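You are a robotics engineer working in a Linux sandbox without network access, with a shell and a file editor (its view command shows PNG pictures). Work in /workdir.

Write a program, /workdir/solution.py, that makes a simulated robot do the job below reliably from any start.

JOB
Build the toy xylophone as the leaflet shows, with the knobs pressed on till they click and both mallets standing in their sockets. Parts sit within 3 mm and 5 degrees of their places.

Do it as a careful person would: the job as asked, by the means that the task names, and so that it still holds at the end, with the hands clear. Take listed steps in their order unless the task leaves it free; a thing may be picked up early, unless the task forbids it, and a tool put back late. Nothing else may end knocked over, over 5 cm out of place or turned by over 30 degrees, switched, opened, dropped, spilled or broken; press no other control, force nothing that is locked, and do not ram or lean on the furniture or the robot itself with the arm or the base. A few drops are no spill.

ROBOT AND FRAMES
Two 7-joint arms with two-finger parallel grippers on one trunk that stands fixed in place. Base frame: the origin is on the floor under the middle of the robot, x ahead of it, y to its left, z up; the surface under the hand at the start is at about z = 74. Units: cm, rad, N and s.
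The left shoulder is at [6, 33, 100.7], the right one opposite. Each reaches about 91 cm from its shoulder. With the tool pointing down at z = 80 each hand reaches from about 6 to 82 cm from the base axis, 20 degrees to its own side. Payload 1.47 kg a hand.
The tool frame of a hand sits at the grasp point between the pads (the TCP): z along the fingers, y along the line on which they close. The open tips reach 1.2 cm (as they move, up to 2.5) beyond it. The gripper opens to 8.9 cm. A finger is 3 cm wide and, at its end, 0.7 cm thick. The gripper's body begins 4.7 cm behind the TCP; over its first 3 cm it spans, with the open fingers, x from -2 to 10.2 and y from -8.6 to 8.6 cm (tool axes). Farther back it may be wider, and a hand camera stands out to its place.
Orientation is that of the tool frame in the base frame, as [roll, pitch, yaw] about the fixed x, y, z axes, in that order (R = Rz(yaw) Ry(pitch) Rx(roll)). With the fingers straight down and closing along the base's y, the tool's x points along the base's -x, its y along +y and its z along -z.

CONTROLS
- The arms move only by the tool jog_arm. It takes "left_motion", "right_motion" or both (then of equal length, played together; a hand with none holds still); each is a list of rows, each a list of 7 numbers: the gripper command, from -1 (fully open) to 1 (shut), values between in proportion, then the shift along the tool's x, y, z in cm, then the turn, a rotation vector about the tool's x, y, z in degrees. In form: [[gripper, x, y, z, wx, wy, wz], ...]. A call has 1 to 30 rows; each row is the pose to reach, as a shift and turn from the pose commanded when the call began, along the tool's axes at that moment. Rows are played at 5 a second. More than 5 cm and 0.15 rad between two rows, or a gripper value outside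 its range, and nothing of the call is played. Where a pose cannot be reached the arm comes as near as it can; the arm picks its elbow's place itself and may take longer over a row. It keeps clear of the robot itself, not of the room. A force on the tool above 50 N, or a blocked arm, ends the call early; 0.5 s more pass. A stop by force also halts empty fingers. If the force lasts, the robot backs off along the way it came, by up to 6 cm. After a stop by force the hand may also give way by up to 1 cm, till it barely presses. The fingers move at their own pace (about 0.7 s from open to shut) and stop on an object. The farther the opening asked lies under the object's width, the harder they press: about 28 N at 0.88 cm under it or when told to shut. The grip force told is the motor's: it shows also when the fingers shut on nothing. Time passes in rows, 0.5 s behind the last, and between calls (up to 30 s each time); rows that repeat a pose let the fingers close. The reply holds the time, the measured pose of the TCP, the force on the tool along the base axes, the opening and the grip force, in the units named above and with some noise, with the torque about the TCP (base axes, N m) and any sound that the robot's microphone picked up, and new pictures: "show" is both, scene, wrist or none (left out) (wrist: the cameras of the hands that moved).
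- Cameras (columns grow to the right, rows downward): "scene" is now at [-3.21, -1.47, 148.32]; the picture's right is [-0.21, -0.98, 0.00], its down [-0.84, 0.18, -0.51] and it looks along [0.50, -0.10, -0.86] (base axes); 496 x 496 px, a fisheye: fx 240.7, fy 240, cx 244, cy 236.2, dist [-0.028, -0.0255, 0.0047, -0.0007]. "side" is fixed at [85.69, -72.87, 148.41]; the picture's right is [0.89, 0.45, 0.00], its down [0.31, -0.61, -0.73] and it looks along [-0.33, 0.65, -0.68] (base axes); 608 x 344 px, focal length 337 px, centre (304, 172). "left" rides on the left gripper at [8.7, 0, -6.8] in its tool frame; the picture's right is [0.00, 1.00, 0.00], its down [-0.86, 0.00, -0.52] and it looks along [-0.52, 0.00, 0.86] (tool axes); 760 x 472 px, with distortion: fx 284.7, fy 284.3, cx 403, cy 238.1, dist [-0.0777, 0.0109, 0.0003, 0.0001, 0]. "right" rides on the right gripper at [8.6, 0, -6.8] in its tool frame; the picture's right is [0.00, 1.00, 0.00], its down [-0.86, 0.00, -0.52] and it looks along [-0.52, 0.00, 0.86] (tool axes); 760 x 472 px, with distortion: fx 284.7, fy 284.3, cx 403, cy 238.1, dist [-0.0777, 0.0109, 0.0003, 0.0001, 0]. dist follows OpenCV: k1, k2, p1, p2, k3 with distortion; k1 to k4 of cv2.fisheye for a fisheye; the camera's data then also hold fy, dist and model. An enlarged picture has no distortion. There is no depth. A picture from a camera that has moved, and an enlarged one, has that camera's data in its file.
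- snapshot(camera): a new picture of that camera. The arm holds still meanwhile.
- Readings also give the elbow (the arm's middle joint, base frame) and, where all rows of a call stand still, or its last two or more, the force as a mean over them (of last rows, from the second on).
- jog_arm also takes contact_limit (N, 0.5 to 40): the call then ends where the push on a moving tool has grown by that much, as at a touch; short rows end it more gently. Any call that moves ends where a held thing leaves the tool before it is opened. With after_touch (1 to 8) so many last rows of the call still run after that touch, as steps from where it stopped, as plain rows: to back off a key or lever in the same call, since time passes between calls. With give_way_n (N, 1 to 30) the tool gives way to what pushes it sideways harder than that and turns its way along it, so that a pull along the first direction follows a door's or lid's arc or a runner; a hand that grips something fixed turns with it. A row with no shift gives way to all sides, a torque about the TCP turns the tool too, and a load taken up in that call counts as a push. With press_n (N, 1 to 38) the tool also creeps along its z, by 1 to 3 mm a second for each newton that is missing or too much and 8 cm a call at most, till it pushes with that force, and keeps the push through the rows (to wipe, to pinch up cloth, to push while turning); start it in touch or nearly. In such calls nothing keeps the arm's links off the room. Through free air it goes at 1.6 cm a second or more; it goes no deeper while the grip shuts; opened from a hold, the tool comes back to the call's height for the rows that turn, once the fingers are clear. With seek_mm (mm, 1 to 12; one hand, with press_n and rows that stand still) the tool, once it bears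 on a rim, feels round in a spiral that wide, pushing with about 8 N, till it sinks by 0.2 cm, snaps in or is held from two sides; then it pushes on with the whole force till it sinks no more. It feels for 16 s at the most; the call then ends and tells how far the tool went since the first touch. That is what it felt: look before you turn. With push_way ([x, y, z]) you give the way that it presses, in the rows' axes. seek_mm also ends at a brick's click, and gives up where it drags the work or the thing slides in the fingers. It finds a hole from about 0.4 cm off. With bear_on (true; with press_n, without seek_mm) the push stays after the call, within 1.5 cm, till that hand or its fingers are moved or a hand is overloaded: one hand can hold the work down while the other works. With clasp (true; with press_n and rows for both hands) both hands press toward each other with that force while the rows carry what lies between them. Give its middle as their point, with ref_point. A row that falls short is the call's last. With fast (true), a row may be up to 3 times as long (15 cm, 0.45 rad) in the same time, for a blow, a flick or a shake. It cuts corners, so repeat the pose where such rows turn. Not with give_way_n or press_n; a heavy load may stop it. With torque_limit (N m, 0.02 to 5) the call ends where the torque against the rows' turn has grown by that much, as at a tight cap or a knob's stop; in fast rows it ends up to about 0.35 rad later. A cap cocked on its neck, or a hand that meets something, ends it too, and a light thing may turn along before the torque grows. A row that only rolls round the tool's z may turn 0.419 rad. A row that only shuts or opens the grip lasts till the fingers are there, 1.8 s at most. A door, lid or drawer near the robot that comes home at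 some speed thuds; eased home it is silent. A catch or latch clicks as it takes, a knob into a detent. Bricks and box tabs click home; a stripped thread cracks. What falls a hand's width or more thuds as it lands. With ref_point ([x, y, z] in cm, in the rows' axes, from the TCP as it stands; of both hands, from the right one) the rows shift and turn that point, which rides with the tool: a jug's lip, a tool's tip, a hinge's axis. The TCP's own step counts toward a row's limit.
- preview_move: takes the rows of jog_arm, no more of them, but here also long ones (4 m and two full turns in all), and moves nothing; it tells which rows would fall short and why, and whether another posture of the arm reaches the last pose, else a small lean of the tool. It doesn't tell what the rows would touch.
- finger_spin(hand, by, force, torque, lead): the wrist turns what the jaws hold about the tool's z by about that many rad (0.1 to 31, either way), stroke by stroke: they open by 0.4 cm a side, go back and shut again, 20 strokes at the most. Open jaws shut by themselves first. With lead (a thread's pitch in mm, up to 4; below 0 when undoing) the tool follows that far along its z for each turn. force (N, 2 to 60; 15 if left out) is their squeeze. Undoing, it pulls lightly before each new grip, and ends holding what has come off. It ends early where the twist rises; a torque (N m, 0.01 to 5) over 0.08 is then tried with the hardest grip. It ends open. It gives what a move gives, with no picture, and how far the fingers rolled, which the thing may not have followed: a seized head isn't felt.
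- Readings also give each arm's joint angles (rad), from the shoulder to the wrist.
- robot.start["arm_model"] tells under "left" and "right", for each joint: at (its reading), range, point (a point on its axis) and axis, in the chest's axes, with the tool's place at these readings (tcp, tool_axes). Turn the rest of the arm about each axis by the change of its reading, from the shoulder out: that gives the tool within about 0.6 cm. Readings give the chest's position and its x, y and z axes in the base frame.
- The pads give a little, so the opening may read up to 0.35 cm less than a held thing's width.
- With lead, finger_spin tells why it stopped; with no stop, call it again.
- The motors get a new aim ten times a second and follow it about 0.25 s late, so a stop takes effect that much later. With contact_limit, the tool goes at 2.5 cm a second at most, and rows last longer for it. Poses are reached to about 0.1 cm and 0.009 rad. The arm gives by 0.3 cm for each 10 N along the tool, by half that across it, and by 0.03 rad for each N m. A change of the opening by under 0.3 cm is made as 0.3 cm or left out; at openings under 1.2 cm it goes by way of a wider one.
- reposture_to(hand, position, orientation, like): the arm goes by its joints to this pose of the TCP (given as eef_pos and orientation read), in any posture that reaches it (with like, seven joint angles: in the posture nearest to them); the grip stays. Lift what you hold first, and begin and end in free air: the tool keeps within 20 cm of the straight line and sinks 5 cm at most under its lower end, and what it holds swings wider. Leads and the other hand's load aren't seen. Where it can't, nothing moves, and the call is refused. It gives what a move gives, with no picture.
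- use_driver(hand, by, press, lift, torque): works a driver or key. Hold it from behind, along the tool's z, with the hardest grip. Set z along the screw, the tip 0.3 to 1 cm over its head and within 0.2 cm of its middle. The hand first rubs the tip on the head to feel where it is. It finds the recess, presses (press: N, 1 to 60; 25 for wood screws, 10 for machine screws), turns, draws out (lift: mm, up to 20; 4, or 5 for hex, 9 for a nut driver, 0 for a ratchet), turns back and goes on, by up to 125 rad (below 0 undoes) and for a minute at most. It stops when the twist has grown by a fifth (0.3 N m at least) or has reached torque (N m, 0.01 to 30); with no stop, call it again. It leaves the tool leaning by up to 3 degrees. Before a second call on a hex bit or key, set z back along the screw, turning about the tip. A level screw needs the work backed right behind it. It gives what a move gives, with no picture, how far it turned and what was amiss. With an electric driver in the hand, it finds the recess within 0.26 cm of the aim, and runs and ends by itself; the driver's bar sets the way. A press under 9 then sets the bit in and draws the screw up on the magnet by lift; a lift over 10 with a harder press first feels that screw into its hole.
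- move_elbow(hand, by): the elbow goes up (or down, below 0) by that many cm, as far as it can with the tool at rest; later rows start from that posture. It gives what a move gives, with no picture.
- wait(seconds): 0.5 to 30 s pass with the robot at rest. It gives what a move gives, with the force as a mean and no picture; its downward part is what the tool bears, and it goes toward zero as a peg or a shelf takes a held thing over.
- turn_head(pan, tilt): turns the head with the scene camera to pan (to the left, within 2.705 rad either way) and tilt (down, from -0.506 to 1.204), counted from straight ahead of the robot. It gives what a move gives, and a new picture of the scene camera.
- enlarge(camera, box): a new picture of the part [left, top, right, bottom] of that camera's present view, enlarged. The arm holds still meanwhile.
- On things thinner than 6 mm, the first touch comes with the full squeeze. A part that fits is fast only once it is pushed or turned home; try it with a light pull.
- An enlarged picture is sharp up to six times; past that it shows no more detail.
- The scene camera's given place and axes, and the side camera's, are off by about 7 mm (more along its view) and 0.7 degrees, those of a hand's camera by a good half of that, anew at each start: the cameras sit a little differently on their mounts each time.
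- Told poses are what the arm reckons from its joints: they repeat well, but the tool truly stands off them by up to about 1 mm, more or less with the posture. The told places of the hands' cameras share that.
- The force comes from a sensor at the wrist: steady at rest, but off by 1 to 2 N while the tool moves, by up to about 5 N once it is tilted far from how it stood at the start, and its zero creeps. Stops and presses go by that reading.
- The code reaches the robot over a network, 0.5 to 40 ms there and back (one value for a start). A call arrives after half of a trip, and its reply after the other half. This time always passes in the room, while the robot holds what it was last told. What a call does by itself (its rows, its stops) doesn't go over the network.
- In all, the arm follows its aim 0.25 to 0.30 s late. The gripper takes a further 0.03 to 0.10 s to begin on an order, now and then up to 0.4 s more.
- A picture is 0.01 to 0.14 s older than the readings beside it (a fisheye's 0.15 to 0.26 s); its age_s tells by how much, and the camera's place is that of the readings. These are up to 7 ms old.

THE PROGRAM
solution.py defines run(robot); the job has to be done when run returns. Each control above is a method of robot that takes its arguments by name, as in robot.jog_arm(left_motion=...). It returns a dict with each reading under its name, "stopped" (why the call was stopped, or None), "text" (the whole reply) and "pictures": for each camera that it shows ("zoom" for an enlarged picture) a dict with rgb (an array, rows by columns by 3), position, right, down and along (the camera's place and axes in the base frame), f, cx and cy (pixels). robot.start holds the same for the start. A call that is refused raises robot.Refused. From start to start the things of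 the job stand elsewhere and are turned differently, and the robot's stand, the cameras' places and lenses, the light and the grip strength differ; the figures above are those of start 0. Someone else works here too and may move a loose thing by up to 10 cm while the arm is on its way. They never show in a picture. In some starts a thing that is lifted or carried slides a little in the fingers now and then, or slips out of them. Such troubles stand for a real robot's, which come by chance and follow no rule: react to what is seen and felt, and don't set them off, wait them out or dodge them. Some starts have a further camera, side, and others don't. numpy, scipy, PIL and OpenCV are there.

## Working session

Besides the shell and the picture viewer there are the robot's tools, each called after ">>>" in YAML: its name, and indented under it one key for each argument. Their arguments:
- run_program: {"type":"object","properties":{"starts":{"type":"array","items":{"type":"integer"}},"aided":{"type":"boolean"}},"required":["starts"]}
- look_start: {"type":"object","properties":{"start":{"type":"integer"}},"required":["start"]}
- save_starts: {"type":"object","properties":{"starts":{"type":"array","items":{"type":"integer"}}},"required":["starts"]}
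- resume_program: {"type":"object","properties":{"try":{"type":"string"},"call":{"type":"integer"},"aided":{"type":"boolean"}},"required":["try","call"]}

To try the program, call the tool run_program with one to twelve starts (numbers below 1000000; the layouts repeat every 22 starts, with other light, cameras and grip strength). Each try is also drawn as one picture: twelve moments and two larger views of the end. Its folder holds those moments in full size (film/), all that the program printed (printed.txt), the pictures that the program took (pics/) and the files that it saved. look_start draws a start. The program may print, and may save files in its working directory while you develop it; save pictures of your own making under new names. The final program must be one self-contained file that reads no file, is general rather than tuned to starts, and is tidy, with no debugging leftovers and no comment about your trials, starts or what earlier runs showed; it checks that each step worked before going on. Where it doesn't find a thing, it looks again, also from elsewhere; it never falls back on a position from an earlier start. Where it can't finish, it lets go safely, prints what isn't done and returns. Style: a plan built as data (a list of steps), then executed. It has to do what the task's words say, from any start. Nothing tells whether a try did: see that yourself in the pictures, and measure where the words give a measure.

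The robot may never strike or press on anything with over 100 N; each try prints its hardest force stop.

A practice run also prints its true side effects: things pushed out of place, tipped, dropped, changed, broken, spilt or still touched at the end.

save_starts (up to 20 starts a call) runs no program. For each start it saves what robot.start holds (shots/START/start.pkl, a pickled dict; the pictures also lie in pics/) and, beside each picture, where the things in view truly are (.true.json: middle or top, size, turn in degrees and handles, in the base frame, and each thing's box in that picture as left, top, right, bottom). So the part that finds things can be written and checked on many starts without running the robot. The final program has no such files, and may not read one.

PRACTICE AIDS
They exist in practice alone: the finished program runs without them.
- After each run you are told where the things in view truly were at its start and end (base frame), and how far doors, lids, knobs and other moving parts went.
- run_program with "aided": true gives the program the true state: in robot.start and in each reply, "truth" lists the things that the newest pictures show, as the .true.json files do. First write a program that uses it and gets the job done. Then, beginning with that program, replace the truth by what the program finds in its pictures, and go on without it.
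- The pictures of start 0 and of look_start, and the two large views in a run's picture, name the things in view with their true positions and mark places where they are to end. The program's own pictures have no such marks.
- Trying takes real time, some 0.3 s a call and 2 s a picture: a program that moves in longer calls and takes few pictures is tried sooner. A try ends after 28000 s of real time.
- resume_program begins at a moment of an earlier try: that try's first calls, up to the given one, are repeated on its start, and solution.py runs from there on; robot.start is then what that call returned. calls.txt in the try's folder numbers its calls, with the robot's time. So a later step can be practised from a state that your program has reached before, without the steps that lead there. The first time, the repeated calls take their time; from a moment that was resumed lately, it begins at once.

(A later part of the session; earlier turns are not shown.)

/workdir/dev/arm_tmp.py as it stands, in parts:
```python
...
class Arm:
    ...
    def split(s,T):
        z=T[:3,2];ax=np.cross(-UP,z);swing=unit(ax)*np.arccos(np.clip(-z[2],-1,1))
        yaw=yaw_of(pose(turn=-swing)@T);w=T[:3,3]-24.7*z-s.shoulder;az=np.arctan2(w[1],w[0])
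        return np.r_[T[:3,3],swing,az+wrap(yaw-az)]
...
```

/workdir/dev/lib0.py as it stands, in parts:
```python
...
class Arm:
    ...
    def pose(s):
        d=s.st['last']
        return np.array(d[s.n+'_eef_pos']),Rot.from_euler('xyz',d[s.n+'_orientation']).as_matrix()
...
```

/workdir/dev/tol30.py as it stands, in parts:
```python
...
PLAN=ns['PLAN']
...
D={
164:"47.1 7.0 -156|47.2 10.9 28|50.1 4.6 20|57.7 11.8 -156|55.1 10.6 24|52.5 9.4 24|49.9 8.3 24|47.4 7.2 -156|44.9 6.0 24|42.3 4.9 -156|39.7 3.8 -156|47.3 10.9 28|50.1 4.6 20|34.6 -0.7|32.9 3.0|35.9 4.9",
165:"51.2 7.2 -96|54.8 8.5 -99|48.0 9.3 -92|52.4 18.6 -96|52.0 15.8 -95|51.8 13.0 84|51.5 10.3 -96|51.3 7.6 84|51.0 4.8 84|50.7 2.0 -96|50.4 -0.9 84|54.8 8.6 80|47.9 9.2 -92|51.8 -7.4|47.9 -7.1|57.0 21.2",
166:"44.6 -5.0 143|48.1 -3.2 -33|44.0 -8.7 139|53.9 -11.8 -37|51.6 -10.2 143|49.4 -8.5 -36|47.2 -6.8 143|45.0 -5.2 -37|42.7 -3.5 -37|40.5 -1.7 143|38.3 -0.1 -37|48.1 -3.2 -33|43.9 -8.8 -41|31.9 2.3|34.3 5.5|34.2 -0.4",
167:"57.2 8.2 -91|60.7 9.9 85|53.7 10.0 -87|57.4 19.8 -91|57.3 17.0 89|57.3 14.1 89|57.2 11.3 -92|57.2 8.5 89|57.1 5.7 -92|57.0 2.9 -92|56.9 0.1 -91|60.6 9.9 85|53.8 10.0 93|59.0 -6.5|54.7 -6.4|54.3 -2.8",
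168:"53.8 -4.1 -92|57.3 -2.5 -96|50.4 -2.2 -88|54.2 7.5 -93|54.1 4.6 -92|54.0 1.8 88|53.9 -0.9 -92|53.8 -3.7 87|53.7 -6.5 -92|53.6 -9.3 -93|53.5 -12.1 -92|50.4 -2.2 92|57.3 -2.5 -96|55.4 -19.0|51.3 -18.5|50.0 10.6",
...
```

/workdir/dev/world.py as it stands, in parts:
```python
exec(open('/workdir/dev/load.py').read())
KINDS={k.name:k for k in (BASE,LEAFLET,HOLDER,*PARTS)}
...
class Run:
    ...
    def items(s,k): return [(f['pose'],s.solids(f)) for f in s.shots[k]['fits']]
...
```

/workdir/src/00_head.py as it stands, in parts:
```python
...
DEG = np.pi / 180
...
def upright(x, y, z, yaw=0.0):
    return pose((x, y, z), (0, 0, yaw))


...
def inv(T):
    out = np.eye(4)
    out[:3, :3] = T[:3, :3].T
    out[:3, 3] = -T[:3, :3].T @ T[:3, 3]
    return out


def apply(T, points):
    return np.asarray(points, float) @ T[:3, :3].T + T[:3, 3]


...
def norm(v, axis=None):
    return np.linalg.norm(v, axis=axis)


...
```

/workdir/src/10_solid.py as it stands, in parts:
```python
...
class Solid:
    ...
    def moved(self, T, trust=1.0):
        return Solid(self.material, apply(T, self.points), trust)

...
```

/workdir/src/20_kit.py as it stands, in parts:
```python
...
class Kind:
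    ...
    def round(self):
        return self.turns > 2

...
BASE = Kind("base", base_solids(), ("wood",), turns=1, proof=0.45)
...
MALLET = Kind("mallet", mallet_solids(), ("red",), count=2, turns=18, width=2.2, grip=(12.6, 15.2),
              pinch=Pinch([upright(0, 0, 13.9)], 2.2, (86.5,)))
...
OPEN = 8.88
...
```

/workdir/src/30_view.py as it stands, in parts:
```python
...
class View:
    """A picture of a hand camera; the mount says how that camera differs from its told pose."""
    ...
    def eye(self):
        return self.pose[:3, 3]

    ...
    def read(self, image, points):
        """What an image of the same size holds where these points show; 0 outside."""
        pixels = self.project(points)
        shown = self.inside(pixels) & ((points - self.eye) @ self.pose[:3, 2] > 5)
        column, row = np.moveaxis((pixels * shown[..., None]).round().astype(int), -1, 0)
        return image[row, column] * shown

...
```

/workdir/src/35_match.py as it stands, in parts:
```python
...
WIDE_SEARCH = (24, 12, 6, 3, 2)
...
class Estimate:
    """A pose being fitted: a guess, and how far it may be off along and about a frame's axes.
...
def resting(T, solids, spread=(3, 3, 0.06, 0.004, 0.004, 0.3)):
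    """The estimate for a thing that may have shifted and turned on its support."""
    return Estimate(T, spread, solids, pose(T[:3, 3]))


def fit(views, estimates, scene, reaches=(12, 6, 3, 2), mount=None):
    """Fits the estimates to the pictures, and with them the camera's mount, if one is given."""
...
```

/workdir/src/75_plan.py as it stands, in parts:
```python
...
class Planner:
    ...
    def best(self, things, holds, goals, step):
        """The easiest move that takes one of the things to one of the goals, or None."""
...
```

View /workdir/dev/end31.png

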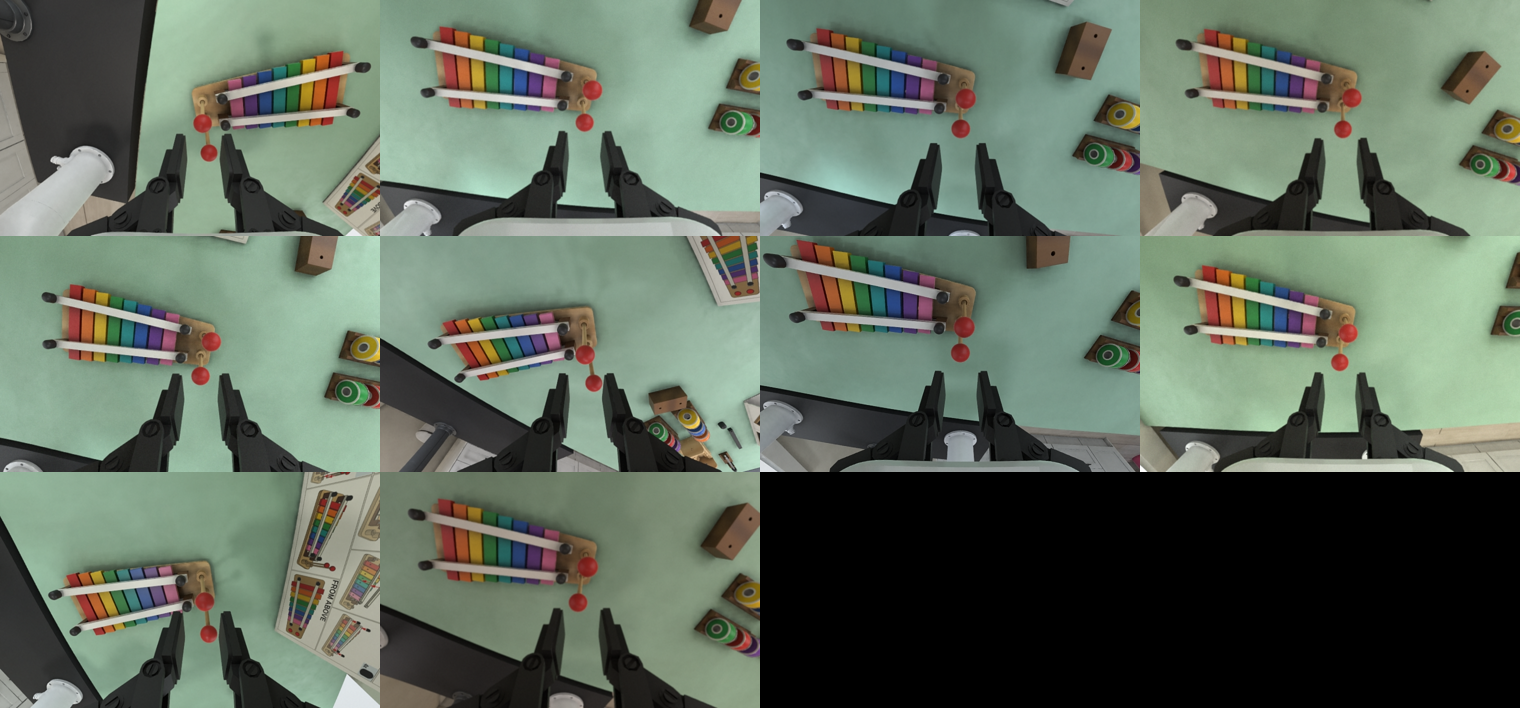

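```bash
cd /workdir && cat > dev/tol31.py <<'E'
s=open('/workdir/dev/tol30.py').read()
exec(s[:s.index('idx=')])
D.update({
176:"45.3 -2.7 -156|45.4 1.2 28|48.3 -5.1 -160|55.8 2.0 -155|53.2 0.9 24|50.7 -0.3 -156|48.1 -1.5 24|45.6 -2.5 24|43.0 -3.7 24|40.4 -4.9 24|37.8 -6.0 24|45.4 1.2 -152|48.3 -5.1 20|32.7 -10.4|31.0 -6.7|56.7 7.2",
177:"55.8 -3.6 -93|52.5 -1.7 -89|59.4 -2.1 -97|56.5 7.9 -92|56.3 5.1 -93|56.1 2.2 87|56.1 -0.6 -93|55.9 -3.3 87|55.7 -6.1 -92|55.6 -8.9 -93|55.5 -11.6 87|52.4 -1.7 -89|59.3 -2.1 -97|57.3 -18.5|53.4 -18.2|52.7 -14.6",
178:"57.7 -4.0 -86|54.2 -2.6 -82|61.1 -2.1 -90|57.0 7.5 -86|57.1 4.7 94|57.3 1.9 95|57.5 -1.0 -86|57.8 -3.7 94|57.9 -6.5 -86|58.1 -9.3 94|58.3 -12.1 95|54.2 -2.6 98|61.1 -2.0 90|60.8 -18.6|57.0 -18.9|52.4 10.1",
179:"57.7 10.3 -83|60.9 12.4 93|54.0 11.6 101|56.4 21.7 -83|56.7 18.9 -83|57.0 16.1 -83|57.3 13.3 -83|57.7 10.6 97|58.0 7.8 -84|58.3 5.0 97|58.7 2.3 -83|60.9 12.4 -87|54.1 11.6 -79|61.5 -4.3|57.5 -4.6|61.6 -0.4",
180:"56.7 1.4 -89|60.2 3.2 -93|53.2 3.0 -85|56.6 13.0 -89|56.6 10.1 -89|56.7 7.3 92|56.7 4.5 91|56.8 1.7 -89|56.8 -1.1 -89|56.8 -3.9 91|56.9 -6.7 -89|60.1 3.2 87|53.2 3.1 95|59.0 -13.5|54.9 -13.3|59.5 -9.6",
181:"46.2 1.0 -33|46.7 4.8 -37|42.9 -1.0 151|36.5 7.2 147|38.9 5.6 147|41.3 4.1 147|43.7 2.7 147|46.0 1.1 147|48.3 -0.4 -33|50.6 -1.9 -33|53.0 -3.4 147|46.6 4.8 143|42.8 -1.0 -29|57.7 -8.8|59.8 -5.2|31.6 5.2",
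182:"53.6 -7.9 -87|57.0 -6.1 -91|50.1 -6.4 -83|53.1 3.5 -87|53.3 0.7 -87|53.3 -2.0 -87|53.5 -4.8 -87|53.6 -7.6 -87|53.8 -10.4 -87|53.9 -13.3 -87|54.1 -16.0 93|50.1 -6.3 97|57.0 -6.0 89|56.1 -22.4|52.6 -22.6|56.7 -18.9",
183:"54.6 -6.1 -101|51.5 -3.8 -97|58.3 -5.1 -105|56.8 5.2 -102|56.3 2.4 -101|55.8 -0.4 -101|55.3 -3.1 79|54.7 -5.8 -101|54.1 -8.5 -101|53.6 -11.3 79|53.1 -14.0 -101|51.6 -3.8 83|58.3 -5.1 -105|53.7 -21.0|49.9 -20.1|53.1 8.9",
184:"45.4 0.3 3|43.6 3.6 179|44.0 -3.3 7|34.0 -0.3 -177|36.9 -0.2 3|39.7 0.0 -177|42.4 0.0 -177|45.2 0.2 -177|48.0 0.4 3|50.8 0.5 3|53.6 0.7 2|43.6 3.6 179|43.9 -3.3 -174|60.3 -1.3|60.3 3.0|56.4 3.4",
185:"48.3 -3.1 -74|44.5 -2.4 -70|51.2 -0.6 -78|45.2 7.9 -74|45.9 5.1 -74|46.7 2.5 -74|47.5 -0.2 -74|48.3 -2.9 106|49.0 -5.5 -74|49.8 -8.3 -74|50.6 -11.0 106|51.2 -0.6 102|44.5 -2.5 -70|54.2 -16.7|50.2 -17.7|53.8 -13.1"})
idx=[0,0,1,2,3,4,5,6,7,8,9,9,11,11,10]; offs=[]
for n,s in D.items():
    v=[np.array(x.split(),float) for x in s.split('|')]; b=v[0]; best=None
    for dx,dv,dy in ns['grid'](np.linspace(-.05,.05,5),np.linspace(-.05,.05,5),np.linspace(-.5,.5,11)):
        B=ns['upright'](b[0]+dx,b[1]+dv,74,np.radians(b[2]+dy))
        e=[min(np.linalg.norm((B@T)[:2,3]-p[:2]) for T in PLAN[k].seats) for k,p in zip(idx,v[1:])]
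        c=np.sum(np.square(e[:12]))+e[14]**2
        if best is None or c<best[0]: best=(c,B)
    for p in v[13:15]:
        q=ns['apply'](ns['inv'](best[1]),(*p,74))[:2]; offs.append((n,np.sign(q[1]),*(10*(q-(14.7,2*np.sign(q[1]))))))
offs=np.array(offs); np.set_printoptions(precision=1,suppress=True)
print('mean',offs[:,2:].mean(0),'radii',np.sort(np.hypot(*offs[:,2:].T)))
import cv2
im=np.full((480,480,3),255,np.uint8)
for r in (1,2,3): cv2.circle(im,(240,240),r*60,(180,180,180),1)
for n,s,x,y in offs: cv2.circle(im,(int(240+60*x),int(240-60*y)),4,(0,0,255) if s>0 else (255,0,0),-1)
cv2.imwrite('/workdir/dev/lean.png',im)
E
python3 dev/tol31.py; grep -h "seated.*true" runs/02[89]_start*/log.txt | cut -c1-140 | head -40; python3 -c "
import json,glob
f=glob.glob('shots/0/**/*.true.json',recursive=True)[0];d=json.load(open(f));d=d['things'] if isinstance(d,dict) else d
print([t for t in d if 'mallet' in t['name'] or 'base' in t['name']])"
```

```text
mean [0.2 0.2] radii [0.6 0.8 0.8 0.9 0.9 1.  1.  1.1 1.1 1.2 1.2 1.2 1.2 1.3 1.4 1.4 1.6 1.6
 1.7 1.7 1.8 1.8 1.9 2.  2.2 2.2 2.3 2.3 2.3 2.3 2.3 2.3 2.4 2.5 2.5 2.6
 2.6 2.6 2.7 2.7 2.7 2.8 3.  3.2]
[335|c152|s53]  seated 0.92 0.09 0.08 tilt 1.51 true [55.5, -18.9, 83.1] t2 y141.0
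[201|c89|s32]  seated 0.89 0.02 0.16 tilt 0.41 true [54.1, -17.3, 83.1] t0 y-5.0
[229|c99|s37]  seated 0.9 0.18 0.14 tilt 1.24 true [55.6, -19.8, 83.1] t2 y44.0
[443|c194|s71]  seated 0.93 0.04 0.14 tilt 0.86 true [51.8, -21.6, 83.1] t2 y-150.0
[337|c147|s51]  seated 0.95 0.11 0.16 tilt 1.2 true [57.5, -4.8, 83.1] t2 y-18.0
[471|c212|s72]  seated 0.9 0.04 0.16 tilt 0.34 true [57.5, -4.8, 83.1] t2 y-18.0
[219|c98|s36]  seated 0.91 0.17 0.06 tilt 1.24 true [57.6, -8.6, 83.1] t2 y104.0
[347|c161|s57]  seated 0.9 0.07 0.04 tilt 0.42 true [57.6, -8.6, 83.1] t2 y104.0
[229|c102|s37]  seated 0.92 0.02 0.06 tilt 0.7 true [54.4, -16.8, 83.1] t2 y120.0
[366|c168|s58]  seated 0.95 0.02 0.12 tilt 0.5 true [54.4, -16.8, 83.1] t2 y120.0
[954|c500|s132]  seated 0.92 0.03 0.03 tilt 0.39 true [32.7, -10.6, 83.1] t0 y-5.0
[991|c519|s137]  seated 0.9 0.15 0.16 tilt 1.3 true [32.7, -10.6, 83.1] t0 y-5.0
[1116|c583|s163]  seated 0.9 0.1 0.16 tilt 0.67 true [57.0, -18.4, 83.1] t1 y72.0
[1366|c713|s206]  seated 0.92 0.13 0.24 tilt 0.93 true [57.1, -21.7, 83.1] t3 y73.0
[1359|c678|s194]  seated 0.88 0.17 0.15 tilt 1.18 true [61.0, -18.7, 83.1] t2 y96.0
[1582|c785|s230]  seated 0.87 0.27 0.06 tilt 2.15 true [61.0, -18.7, 83.1] t2 y96.0
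[1237|c647|s185]  seated 0.89 0.16 0.14 tilt 0.85 true [61.6, -4.0, 83.1] t2 y33.0
[1271|c666|s190]  seated 0.92 0.17 0.15 tilt 1.2 true [61.6, -4.0, 83.1] t2 y33.0
[1263|c627|s169]  seated 0.93 0.06 0.22 tilt 0.99 true [54.8, -13.1, 83.1] t2 y-35.0
[1512|c740|s205]  seated 0.95 0.22 0.25 tilt 2.01 true [54.8, -13.4, 83.1] t2 y-35.0
[899|c478|s121]  seated 0.88 0.15 0.17 tilt 0.98 true [56.4, -22.7, 83.1] t2 y119.0
[933|c497|s126]  seated 0.91 0.14 0.21 tilt 1.19 true [56.4, -22.7, 83.1] t2 y119.0
[834|c450|s117]  seated 0.89 0.04 0.21 tilt 0.44 true [53.8, -21.0, 83.1] t1 y32.0
[964|c515|s138]  seated 0.94 0.12 0.04 tilt 1.02 true [53.8, -21.0, 83.1] t1 y32.0
[866|c491|s129]  seated 0.89 0.18 0.24 tilt 1.25 true [60.5, -1.0, 83.1] t2 y143.0
[1094|c599|s165]  seated 0.95 0.13 0.04 tilt 1.63 true [60.5, -1.0, 83.1] t2 y143.0
[1313|c644|s166]  seated 0.91 0.18 0.12 tilt 0.93 true [54.4, -16.8, 83.1] t2 y106.0
[1437|c708|s187]  seated 0.91 0.15 0.16 tilt 1.57 true [54.4, -16.7, 83.1] t2 y106.0
[{'name': 'xylophone base', 'centre': [45.3, -2.7, 77.2], 'size': [33.4, 13.8, 6.5], 'yaw': -156.0, 'tilt': 0, 'foot_top_z': [74.0, 80.5], 'box': [237, 146, 342, 185]}, {'name': 'mallet', 'centre': [67.4, -39.3, 82.0], 'size': [2.2, 2.2, 15.0], 'yaw': 97.0, 'tilt': 0, 'foot_top_z': [74.5, 89.5], 'box': [292, 253, 303, 285]}, {'name': 'mallet', 'centre': [72.9, -38.7, 82.0], 'size': [2.2, 2.2, 15.0], 'yaw': 97.0, 'tilt': 0, 'foot_top_z': [74.5, 89.5], 'box': [318, 261, 329, 293]}]
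```

View /workdir/dev/lean.png

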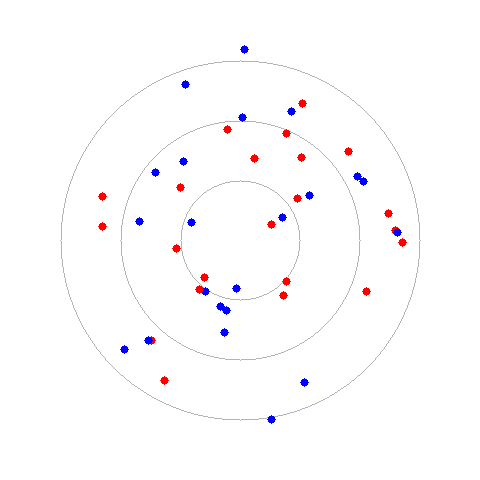

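```bash
cd /workdir && sed -n 1,200p src/30_view.py | grep -n -A28 "^class View" | head -60; grep -n -A26 "^class Estimate" src/35_match.py; grep -n -A8 "^def resting\|^def fit" src/35_match.py; ls runs/031_start177/pics | head -44 | tr '\n' ' '; cat runs/031_start177/pics/$(ls runs/031_start177/pics | grep json | tail -1); cat dev/load.py
```

```text
32:class View:
33-    """A picture of a hand camera; the mount says how that camera differs from its told pose."""
34-
35-    def __init__(self, picture, gain, mount, gap):
36-        self.told = pose(picture["position"])
37-        axes = np.array([picture[k] for k in ("right", "down", "along")]).T
38-        self.told[:3, :3] = Rotation.from_matrix(axes).as_matrix()
39-        self.tool = self.told @ inv(CAMERA)
40-        self.pose = self.told @ mount
41-        self.focal = np.array([picture["f"], picture.get("fy", picture["f"])])
42-        self.centre = np.array([picture["cx"], picture["cy"]]) - 0.5
43-        self.dist = np.array(picture.get("dist", np.zeros(5)), float)
44-        self.own = [(self.tool, hand_solids(gap))]
45-        rgb = np.asarray(picture["rgb"], np.float32)
46-        self.size = np.array(rgb.shape[1::-1])
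47-        self.gain = self.balance(rgb, gain)
48-        self.rgb = rgb * self.gain
49-
50-    def balance(self, rgb, gain):
51-        """The gains that give the table its usual colour, starting from the last ones, if any."""
52-        pixels = grid(*(np.arange(0, side, 6) for side in self.size))
53-        x, y, _ = self.on_plane(pixels, TABLE_Z).T
54-        bare = self.silhouette(self.own, 6)[tuple(pixels.T[::-1])] == 0
55-        colours = rgb[tuple(pixels[bare & (x > 24) & (x < 98) & (np.abs(y) < 48)].T[::-1])]
56-        if gain is None:
57-            gain = COLOURS["table"] / np.median(colours, 0)
58-        for width in (0.2, 0.1):
59-            table = norm(hue_space(colours * gain) - HUES["table"], 1) < width
60-            if table.sum() > 300:
115:class Estimate:
116-    """A pose being fitted: a guess, and how far it may be off along and about a frame's axes.
117-
118-    A seventh unknown is the swell: by how many pixels the whole outline looks too wide."""
119-
120-    def __init__(self, guess, spread, solids=(), frame=None):
121-        self.guess, self.spread, self.solids = guess, np.r_[spread, SWELL], solids
122-        self.frame = guess if frame is None else frame
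123-        self.change = np.zeros(7)
124-        self.doubt, self.seen, self.expected = self.spread, 0, 0
125-
126-    @property
127-    def pose(self):
128-        return self.frame @ pose(self.change[:3], self.change[3:6]) @ inv(self.frame) @ self.guess
129-
130-    @property
131-    def share(self):
132-        """The share of its outline that the pictures show where it should be."""
133-        return self.seen / (self.expected + 4)
134-
135-
136-def resting(T, solids, spread=(3, 3, 0.06, 0.004, 0.004, 0.3)):
137-    """The estimate for a thing that may have shifted and turned on its support."""
138-    return Estimate(T, spread, solids, pose(T[:3, 3]))
139-
140-
141-def fit(views, estimates, scene, reaches=(12, 6, 3, 2), mount=None):
136:def resting(T, solids, spread=(3, 3, 0.06, 0.004, 0.004, 0.3)):
137-    """The estimate for a thing that may have shifted and turned on its support."""
138-    return Estimate(T, spread, solids, pose(T[:3, 3]))
139-
140-
141:def fit(views, estimates, scene, reaches=(12, 6, 3, 2), mount=None):
142-    """Fits the estimates to the pictures, and with them the camera's mount, if one is given."""
143-    unknowns = estimates + [mount] * (mount is not None)
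144-    prior = np.concatenate([e.spread for e in unknowns]) ** -2.0
145-    for reach in reaches:
146-        found = [(k, match(view, e.pose, e.solids, scene + [
147-            (o.pose, o.solids) for o in estimates if o is not e], reach))
148-            for k, e in enumerate(estimates) for view in views]
149-        for width in np.geomspace(reach, max(reach / 4, 0.7), 4):
000_left.json 000_left.png 000_right.json 000_right.png 000_scene.json 000_scene.png 000_side.json 000_side.png 004_left.json 004_left.png 006_left.json 006_left.png 009_left.json 009_left.png 011_left.json 011_left.png 014_left.json 014_left.png 017_left.json 017_left.png 020_left.json 020_left.png 023_left.json 023_left.png 027_right.json 027_right.png 030_right.json 030_right.png 032_right.json 032_right.png 035_right.json 035_right.png 037_right.json 037_right.png 040_right.json 040_right.png 043_right.json 043_right.png 046_right.json 046_right.png 053_right.json 053_right.png 060_right.json 060_right.png {"position": [60.41, -17.22, 104.68], "right": [0.1235, -0.9924, 0.0092], "down": [-0.9262, -0.1119, 0.36], "along": [-0.3562, -0.053, -0.9329], "f": 284.7, "cx": 403.0, "cy": 238.1, "fy": 284.3, "dist": [-0.0777, 0.0109, 0.0003, 0.0001, 0], "model": "radial", "age_s": 0.056}import pickle,sys,glob,time,json
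sys.path.insert(0,'/workdir/dev');from mont import mont
OFFLINE=1
exec(compile(''.join(open(f).read() for f in sorted(glob.glob('/workdir/src/*.py'))+['/workdir/dev/hooks.py']),'solution','exec'))
np.set_printoptions(precision=2,suppress=True,linewidth=200)
```

```bash
cd /workdir && cat > dev/lean.py <<'E'
s=open('/workdir/dev/tol31.py').read()
exec(s[:s.index("\nidx=[")])
exec(open('/workdir/dev/load.py').read())
from PIL import Image
def pic(f):
    d=json.load(open(f[:-3]+'json'));d['rgb']=np.array(Image.open(f).convert('RGB'));return d
solids=list(BASE.solids)
for st in PLAN[:-1]:
    for T in st.seats: solids+=[x.moved(T,trust=.35) for x in st.kind.solids]
allr=[]
for n in D:
    fs=sorted((f for f in glob.glob(f'/workdir/runs/03[01]_start{n}/pics/*.png') if '/000_' not in f),key=lambda f:int(f.split('/')[-1].split('_')[0]))
    side='left' if 'left' in fs[-1] else 'right'
    own=[f for f in fs if side in f]; b=np.array(D[n].split('|')[0].split(),float); B=upright(b[0],b[1],74,b[2]*DEG)
    cal=[View(pic(f),None,np.eye(4),OPEN) for f in own[5:8]]
    base=resting(B,BASE.solids,(3,3,.01,.001,.001,.3));mount=Estimate(np.eye(4),[.5]*3+[.005]*3)
    fit(cal,[base],[],(20,12,6,3,2),mount);sh=base.share
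    v=View(pic(fs[-1]),cal[-1].gain,mount.pose,2.9)
    base=Estimate(B,(1,1,.03,.002,.002,.05),solids); fit([v],[base],[],WIDE_SEARCH)
    ms=[Estimate(base.pose@T,(.04,.04,.01,.04,.04,.01),MALLET.solids) for T in PLAN[-1].seats]
    fit([v],ms,[(base.pose,solids)],WIDE_SEARCH)
    r=[10*norm(apply(inv(base.pose@T)@m.pose,(0,0,7.5))[:2]) for m,T in zip(ms,PLAN[-1].seats)]
    t=[np.arccos(min(1,(inv(base.pose)@m.pose)[2,2]))/DEG for m in ms]; allr+=r
    print(n,'cal %.2f base %.2f'%(sh,base.share),'middle mm',np.round(r,1),'tilt',np.round(t,1),'share',np.round([m.share for m in ms],2),flush=True)
print(np.sort(allr).round(1))
E
python3 dev/lean.py
```

```text
164 cal 0.99 base 0.88 middle mm [1.8 1.5] tilt [1.4 1.1] share [0.91 0.9 ]
165 cal 0.99 base 0.89 middle mm [2.5 2.6] tilt [1.9 1.9] share [0.9 0.9]
166 cal 0.98 base 0.85 middle mm [2.7 2.5] tilt [2.  1.9] share [0.92 0.89]
167 cal 0.99 base 0.90 middle mm [2.2 1.2] tilt [1.6 0.9] share [0.9 0.9]
168 cal 0.98 base 0.89 middle mm [3.  2.6] tilt [2.2 2. ] share [0.91 0.93]
169 cal 0.99 base 0.89 middle mm [2.5 1.7] tilt [2.  1.3] share [0.91 0.91]
170 cal 0.98 base 0.91 middle mm [1.5 2.5] tilt [1.1 1.9] share [0.9  0.91]
171 cal 0.98 base 0.87 middle mm [2.9 2.4] tilt [2.2 1.8] share [0.92 0.93]
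172 cal 0.98 base 0.88 middle mm [2.3 2.3] tilt [1.7 1.8] share [0.91 0.9 ]
173 cal 0.99 base 0.84 middle mm [2.1 2. ] tilt [1.7 1.5] share [0.92 0.9 ]
174 cal 0.98 base 0.89 middle mm [1.7 2.6] tilt [1.3 2. ] share [0.88 0.91]
175 cal 0.99 base 0.86 middle mm [1.6 2.7] tilt [1.2 2.1] share [0.89 0.91]
176 cal 0.99 base 0.92 middle mm [2.  2.8] tilt [1.5 2.1] share [0.92 0.89]
177 cal 0.98 base 0.90 middle mm [2.7 2.9] tilt [2.  2.2] share [0.89 0.91]
178 cal 0.99 base 0.91 middle mm [0.3 2.4] tilt [0.2 1.9] share [0.91 0.92]
179 cal 0.98 base 0.88 middle mm [2.2 0.7] tilt [1.7 0.6] share [0.91 0.92]
180 cal 0.97 base 0.89 middle mm [2.6 0.9] tilt [2.  0.7] share [0.91 0.9 ]
181 cal 0.98 base 0.89 middle mm [2.7 2.6] tilt [2. 2.] share [0.89 0.91]
182 cal 0.98 base 0.89 middle mm [2.5 2.8] tilt [1.9 2.1] share [0.91 0.9 ]
183 cal 0.99 base 0.90 middle mm [1.2 1.4] tilt [0.9 1.1] share [0.91 0.91]
184 cal 0.99 base 0.86 middle mm [2. 2.] tilt [1.5 1.5] share [0.9  0.92]
185 cal 0.98 base 0.91 middle mm [0.6 2.8] tilt [0.5 2.1] share [0.91 0.92]
[0.3 0.6 0.7 0.9 1.2 1.2 1.4 1.5 1.5 1.6 1.7 1.7 1.8 2.  2.  2.  2.  2.1 2.2 2.2 2.3 2.3 2.4 2.4 2.5 2.5 2.5 2.5 2.5 2.6 2.6 2.6 2.6 2.6 2.7 2.7 2.7 2.7 2.8 2.8 2.8 2.9 2.9 3. ]
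```

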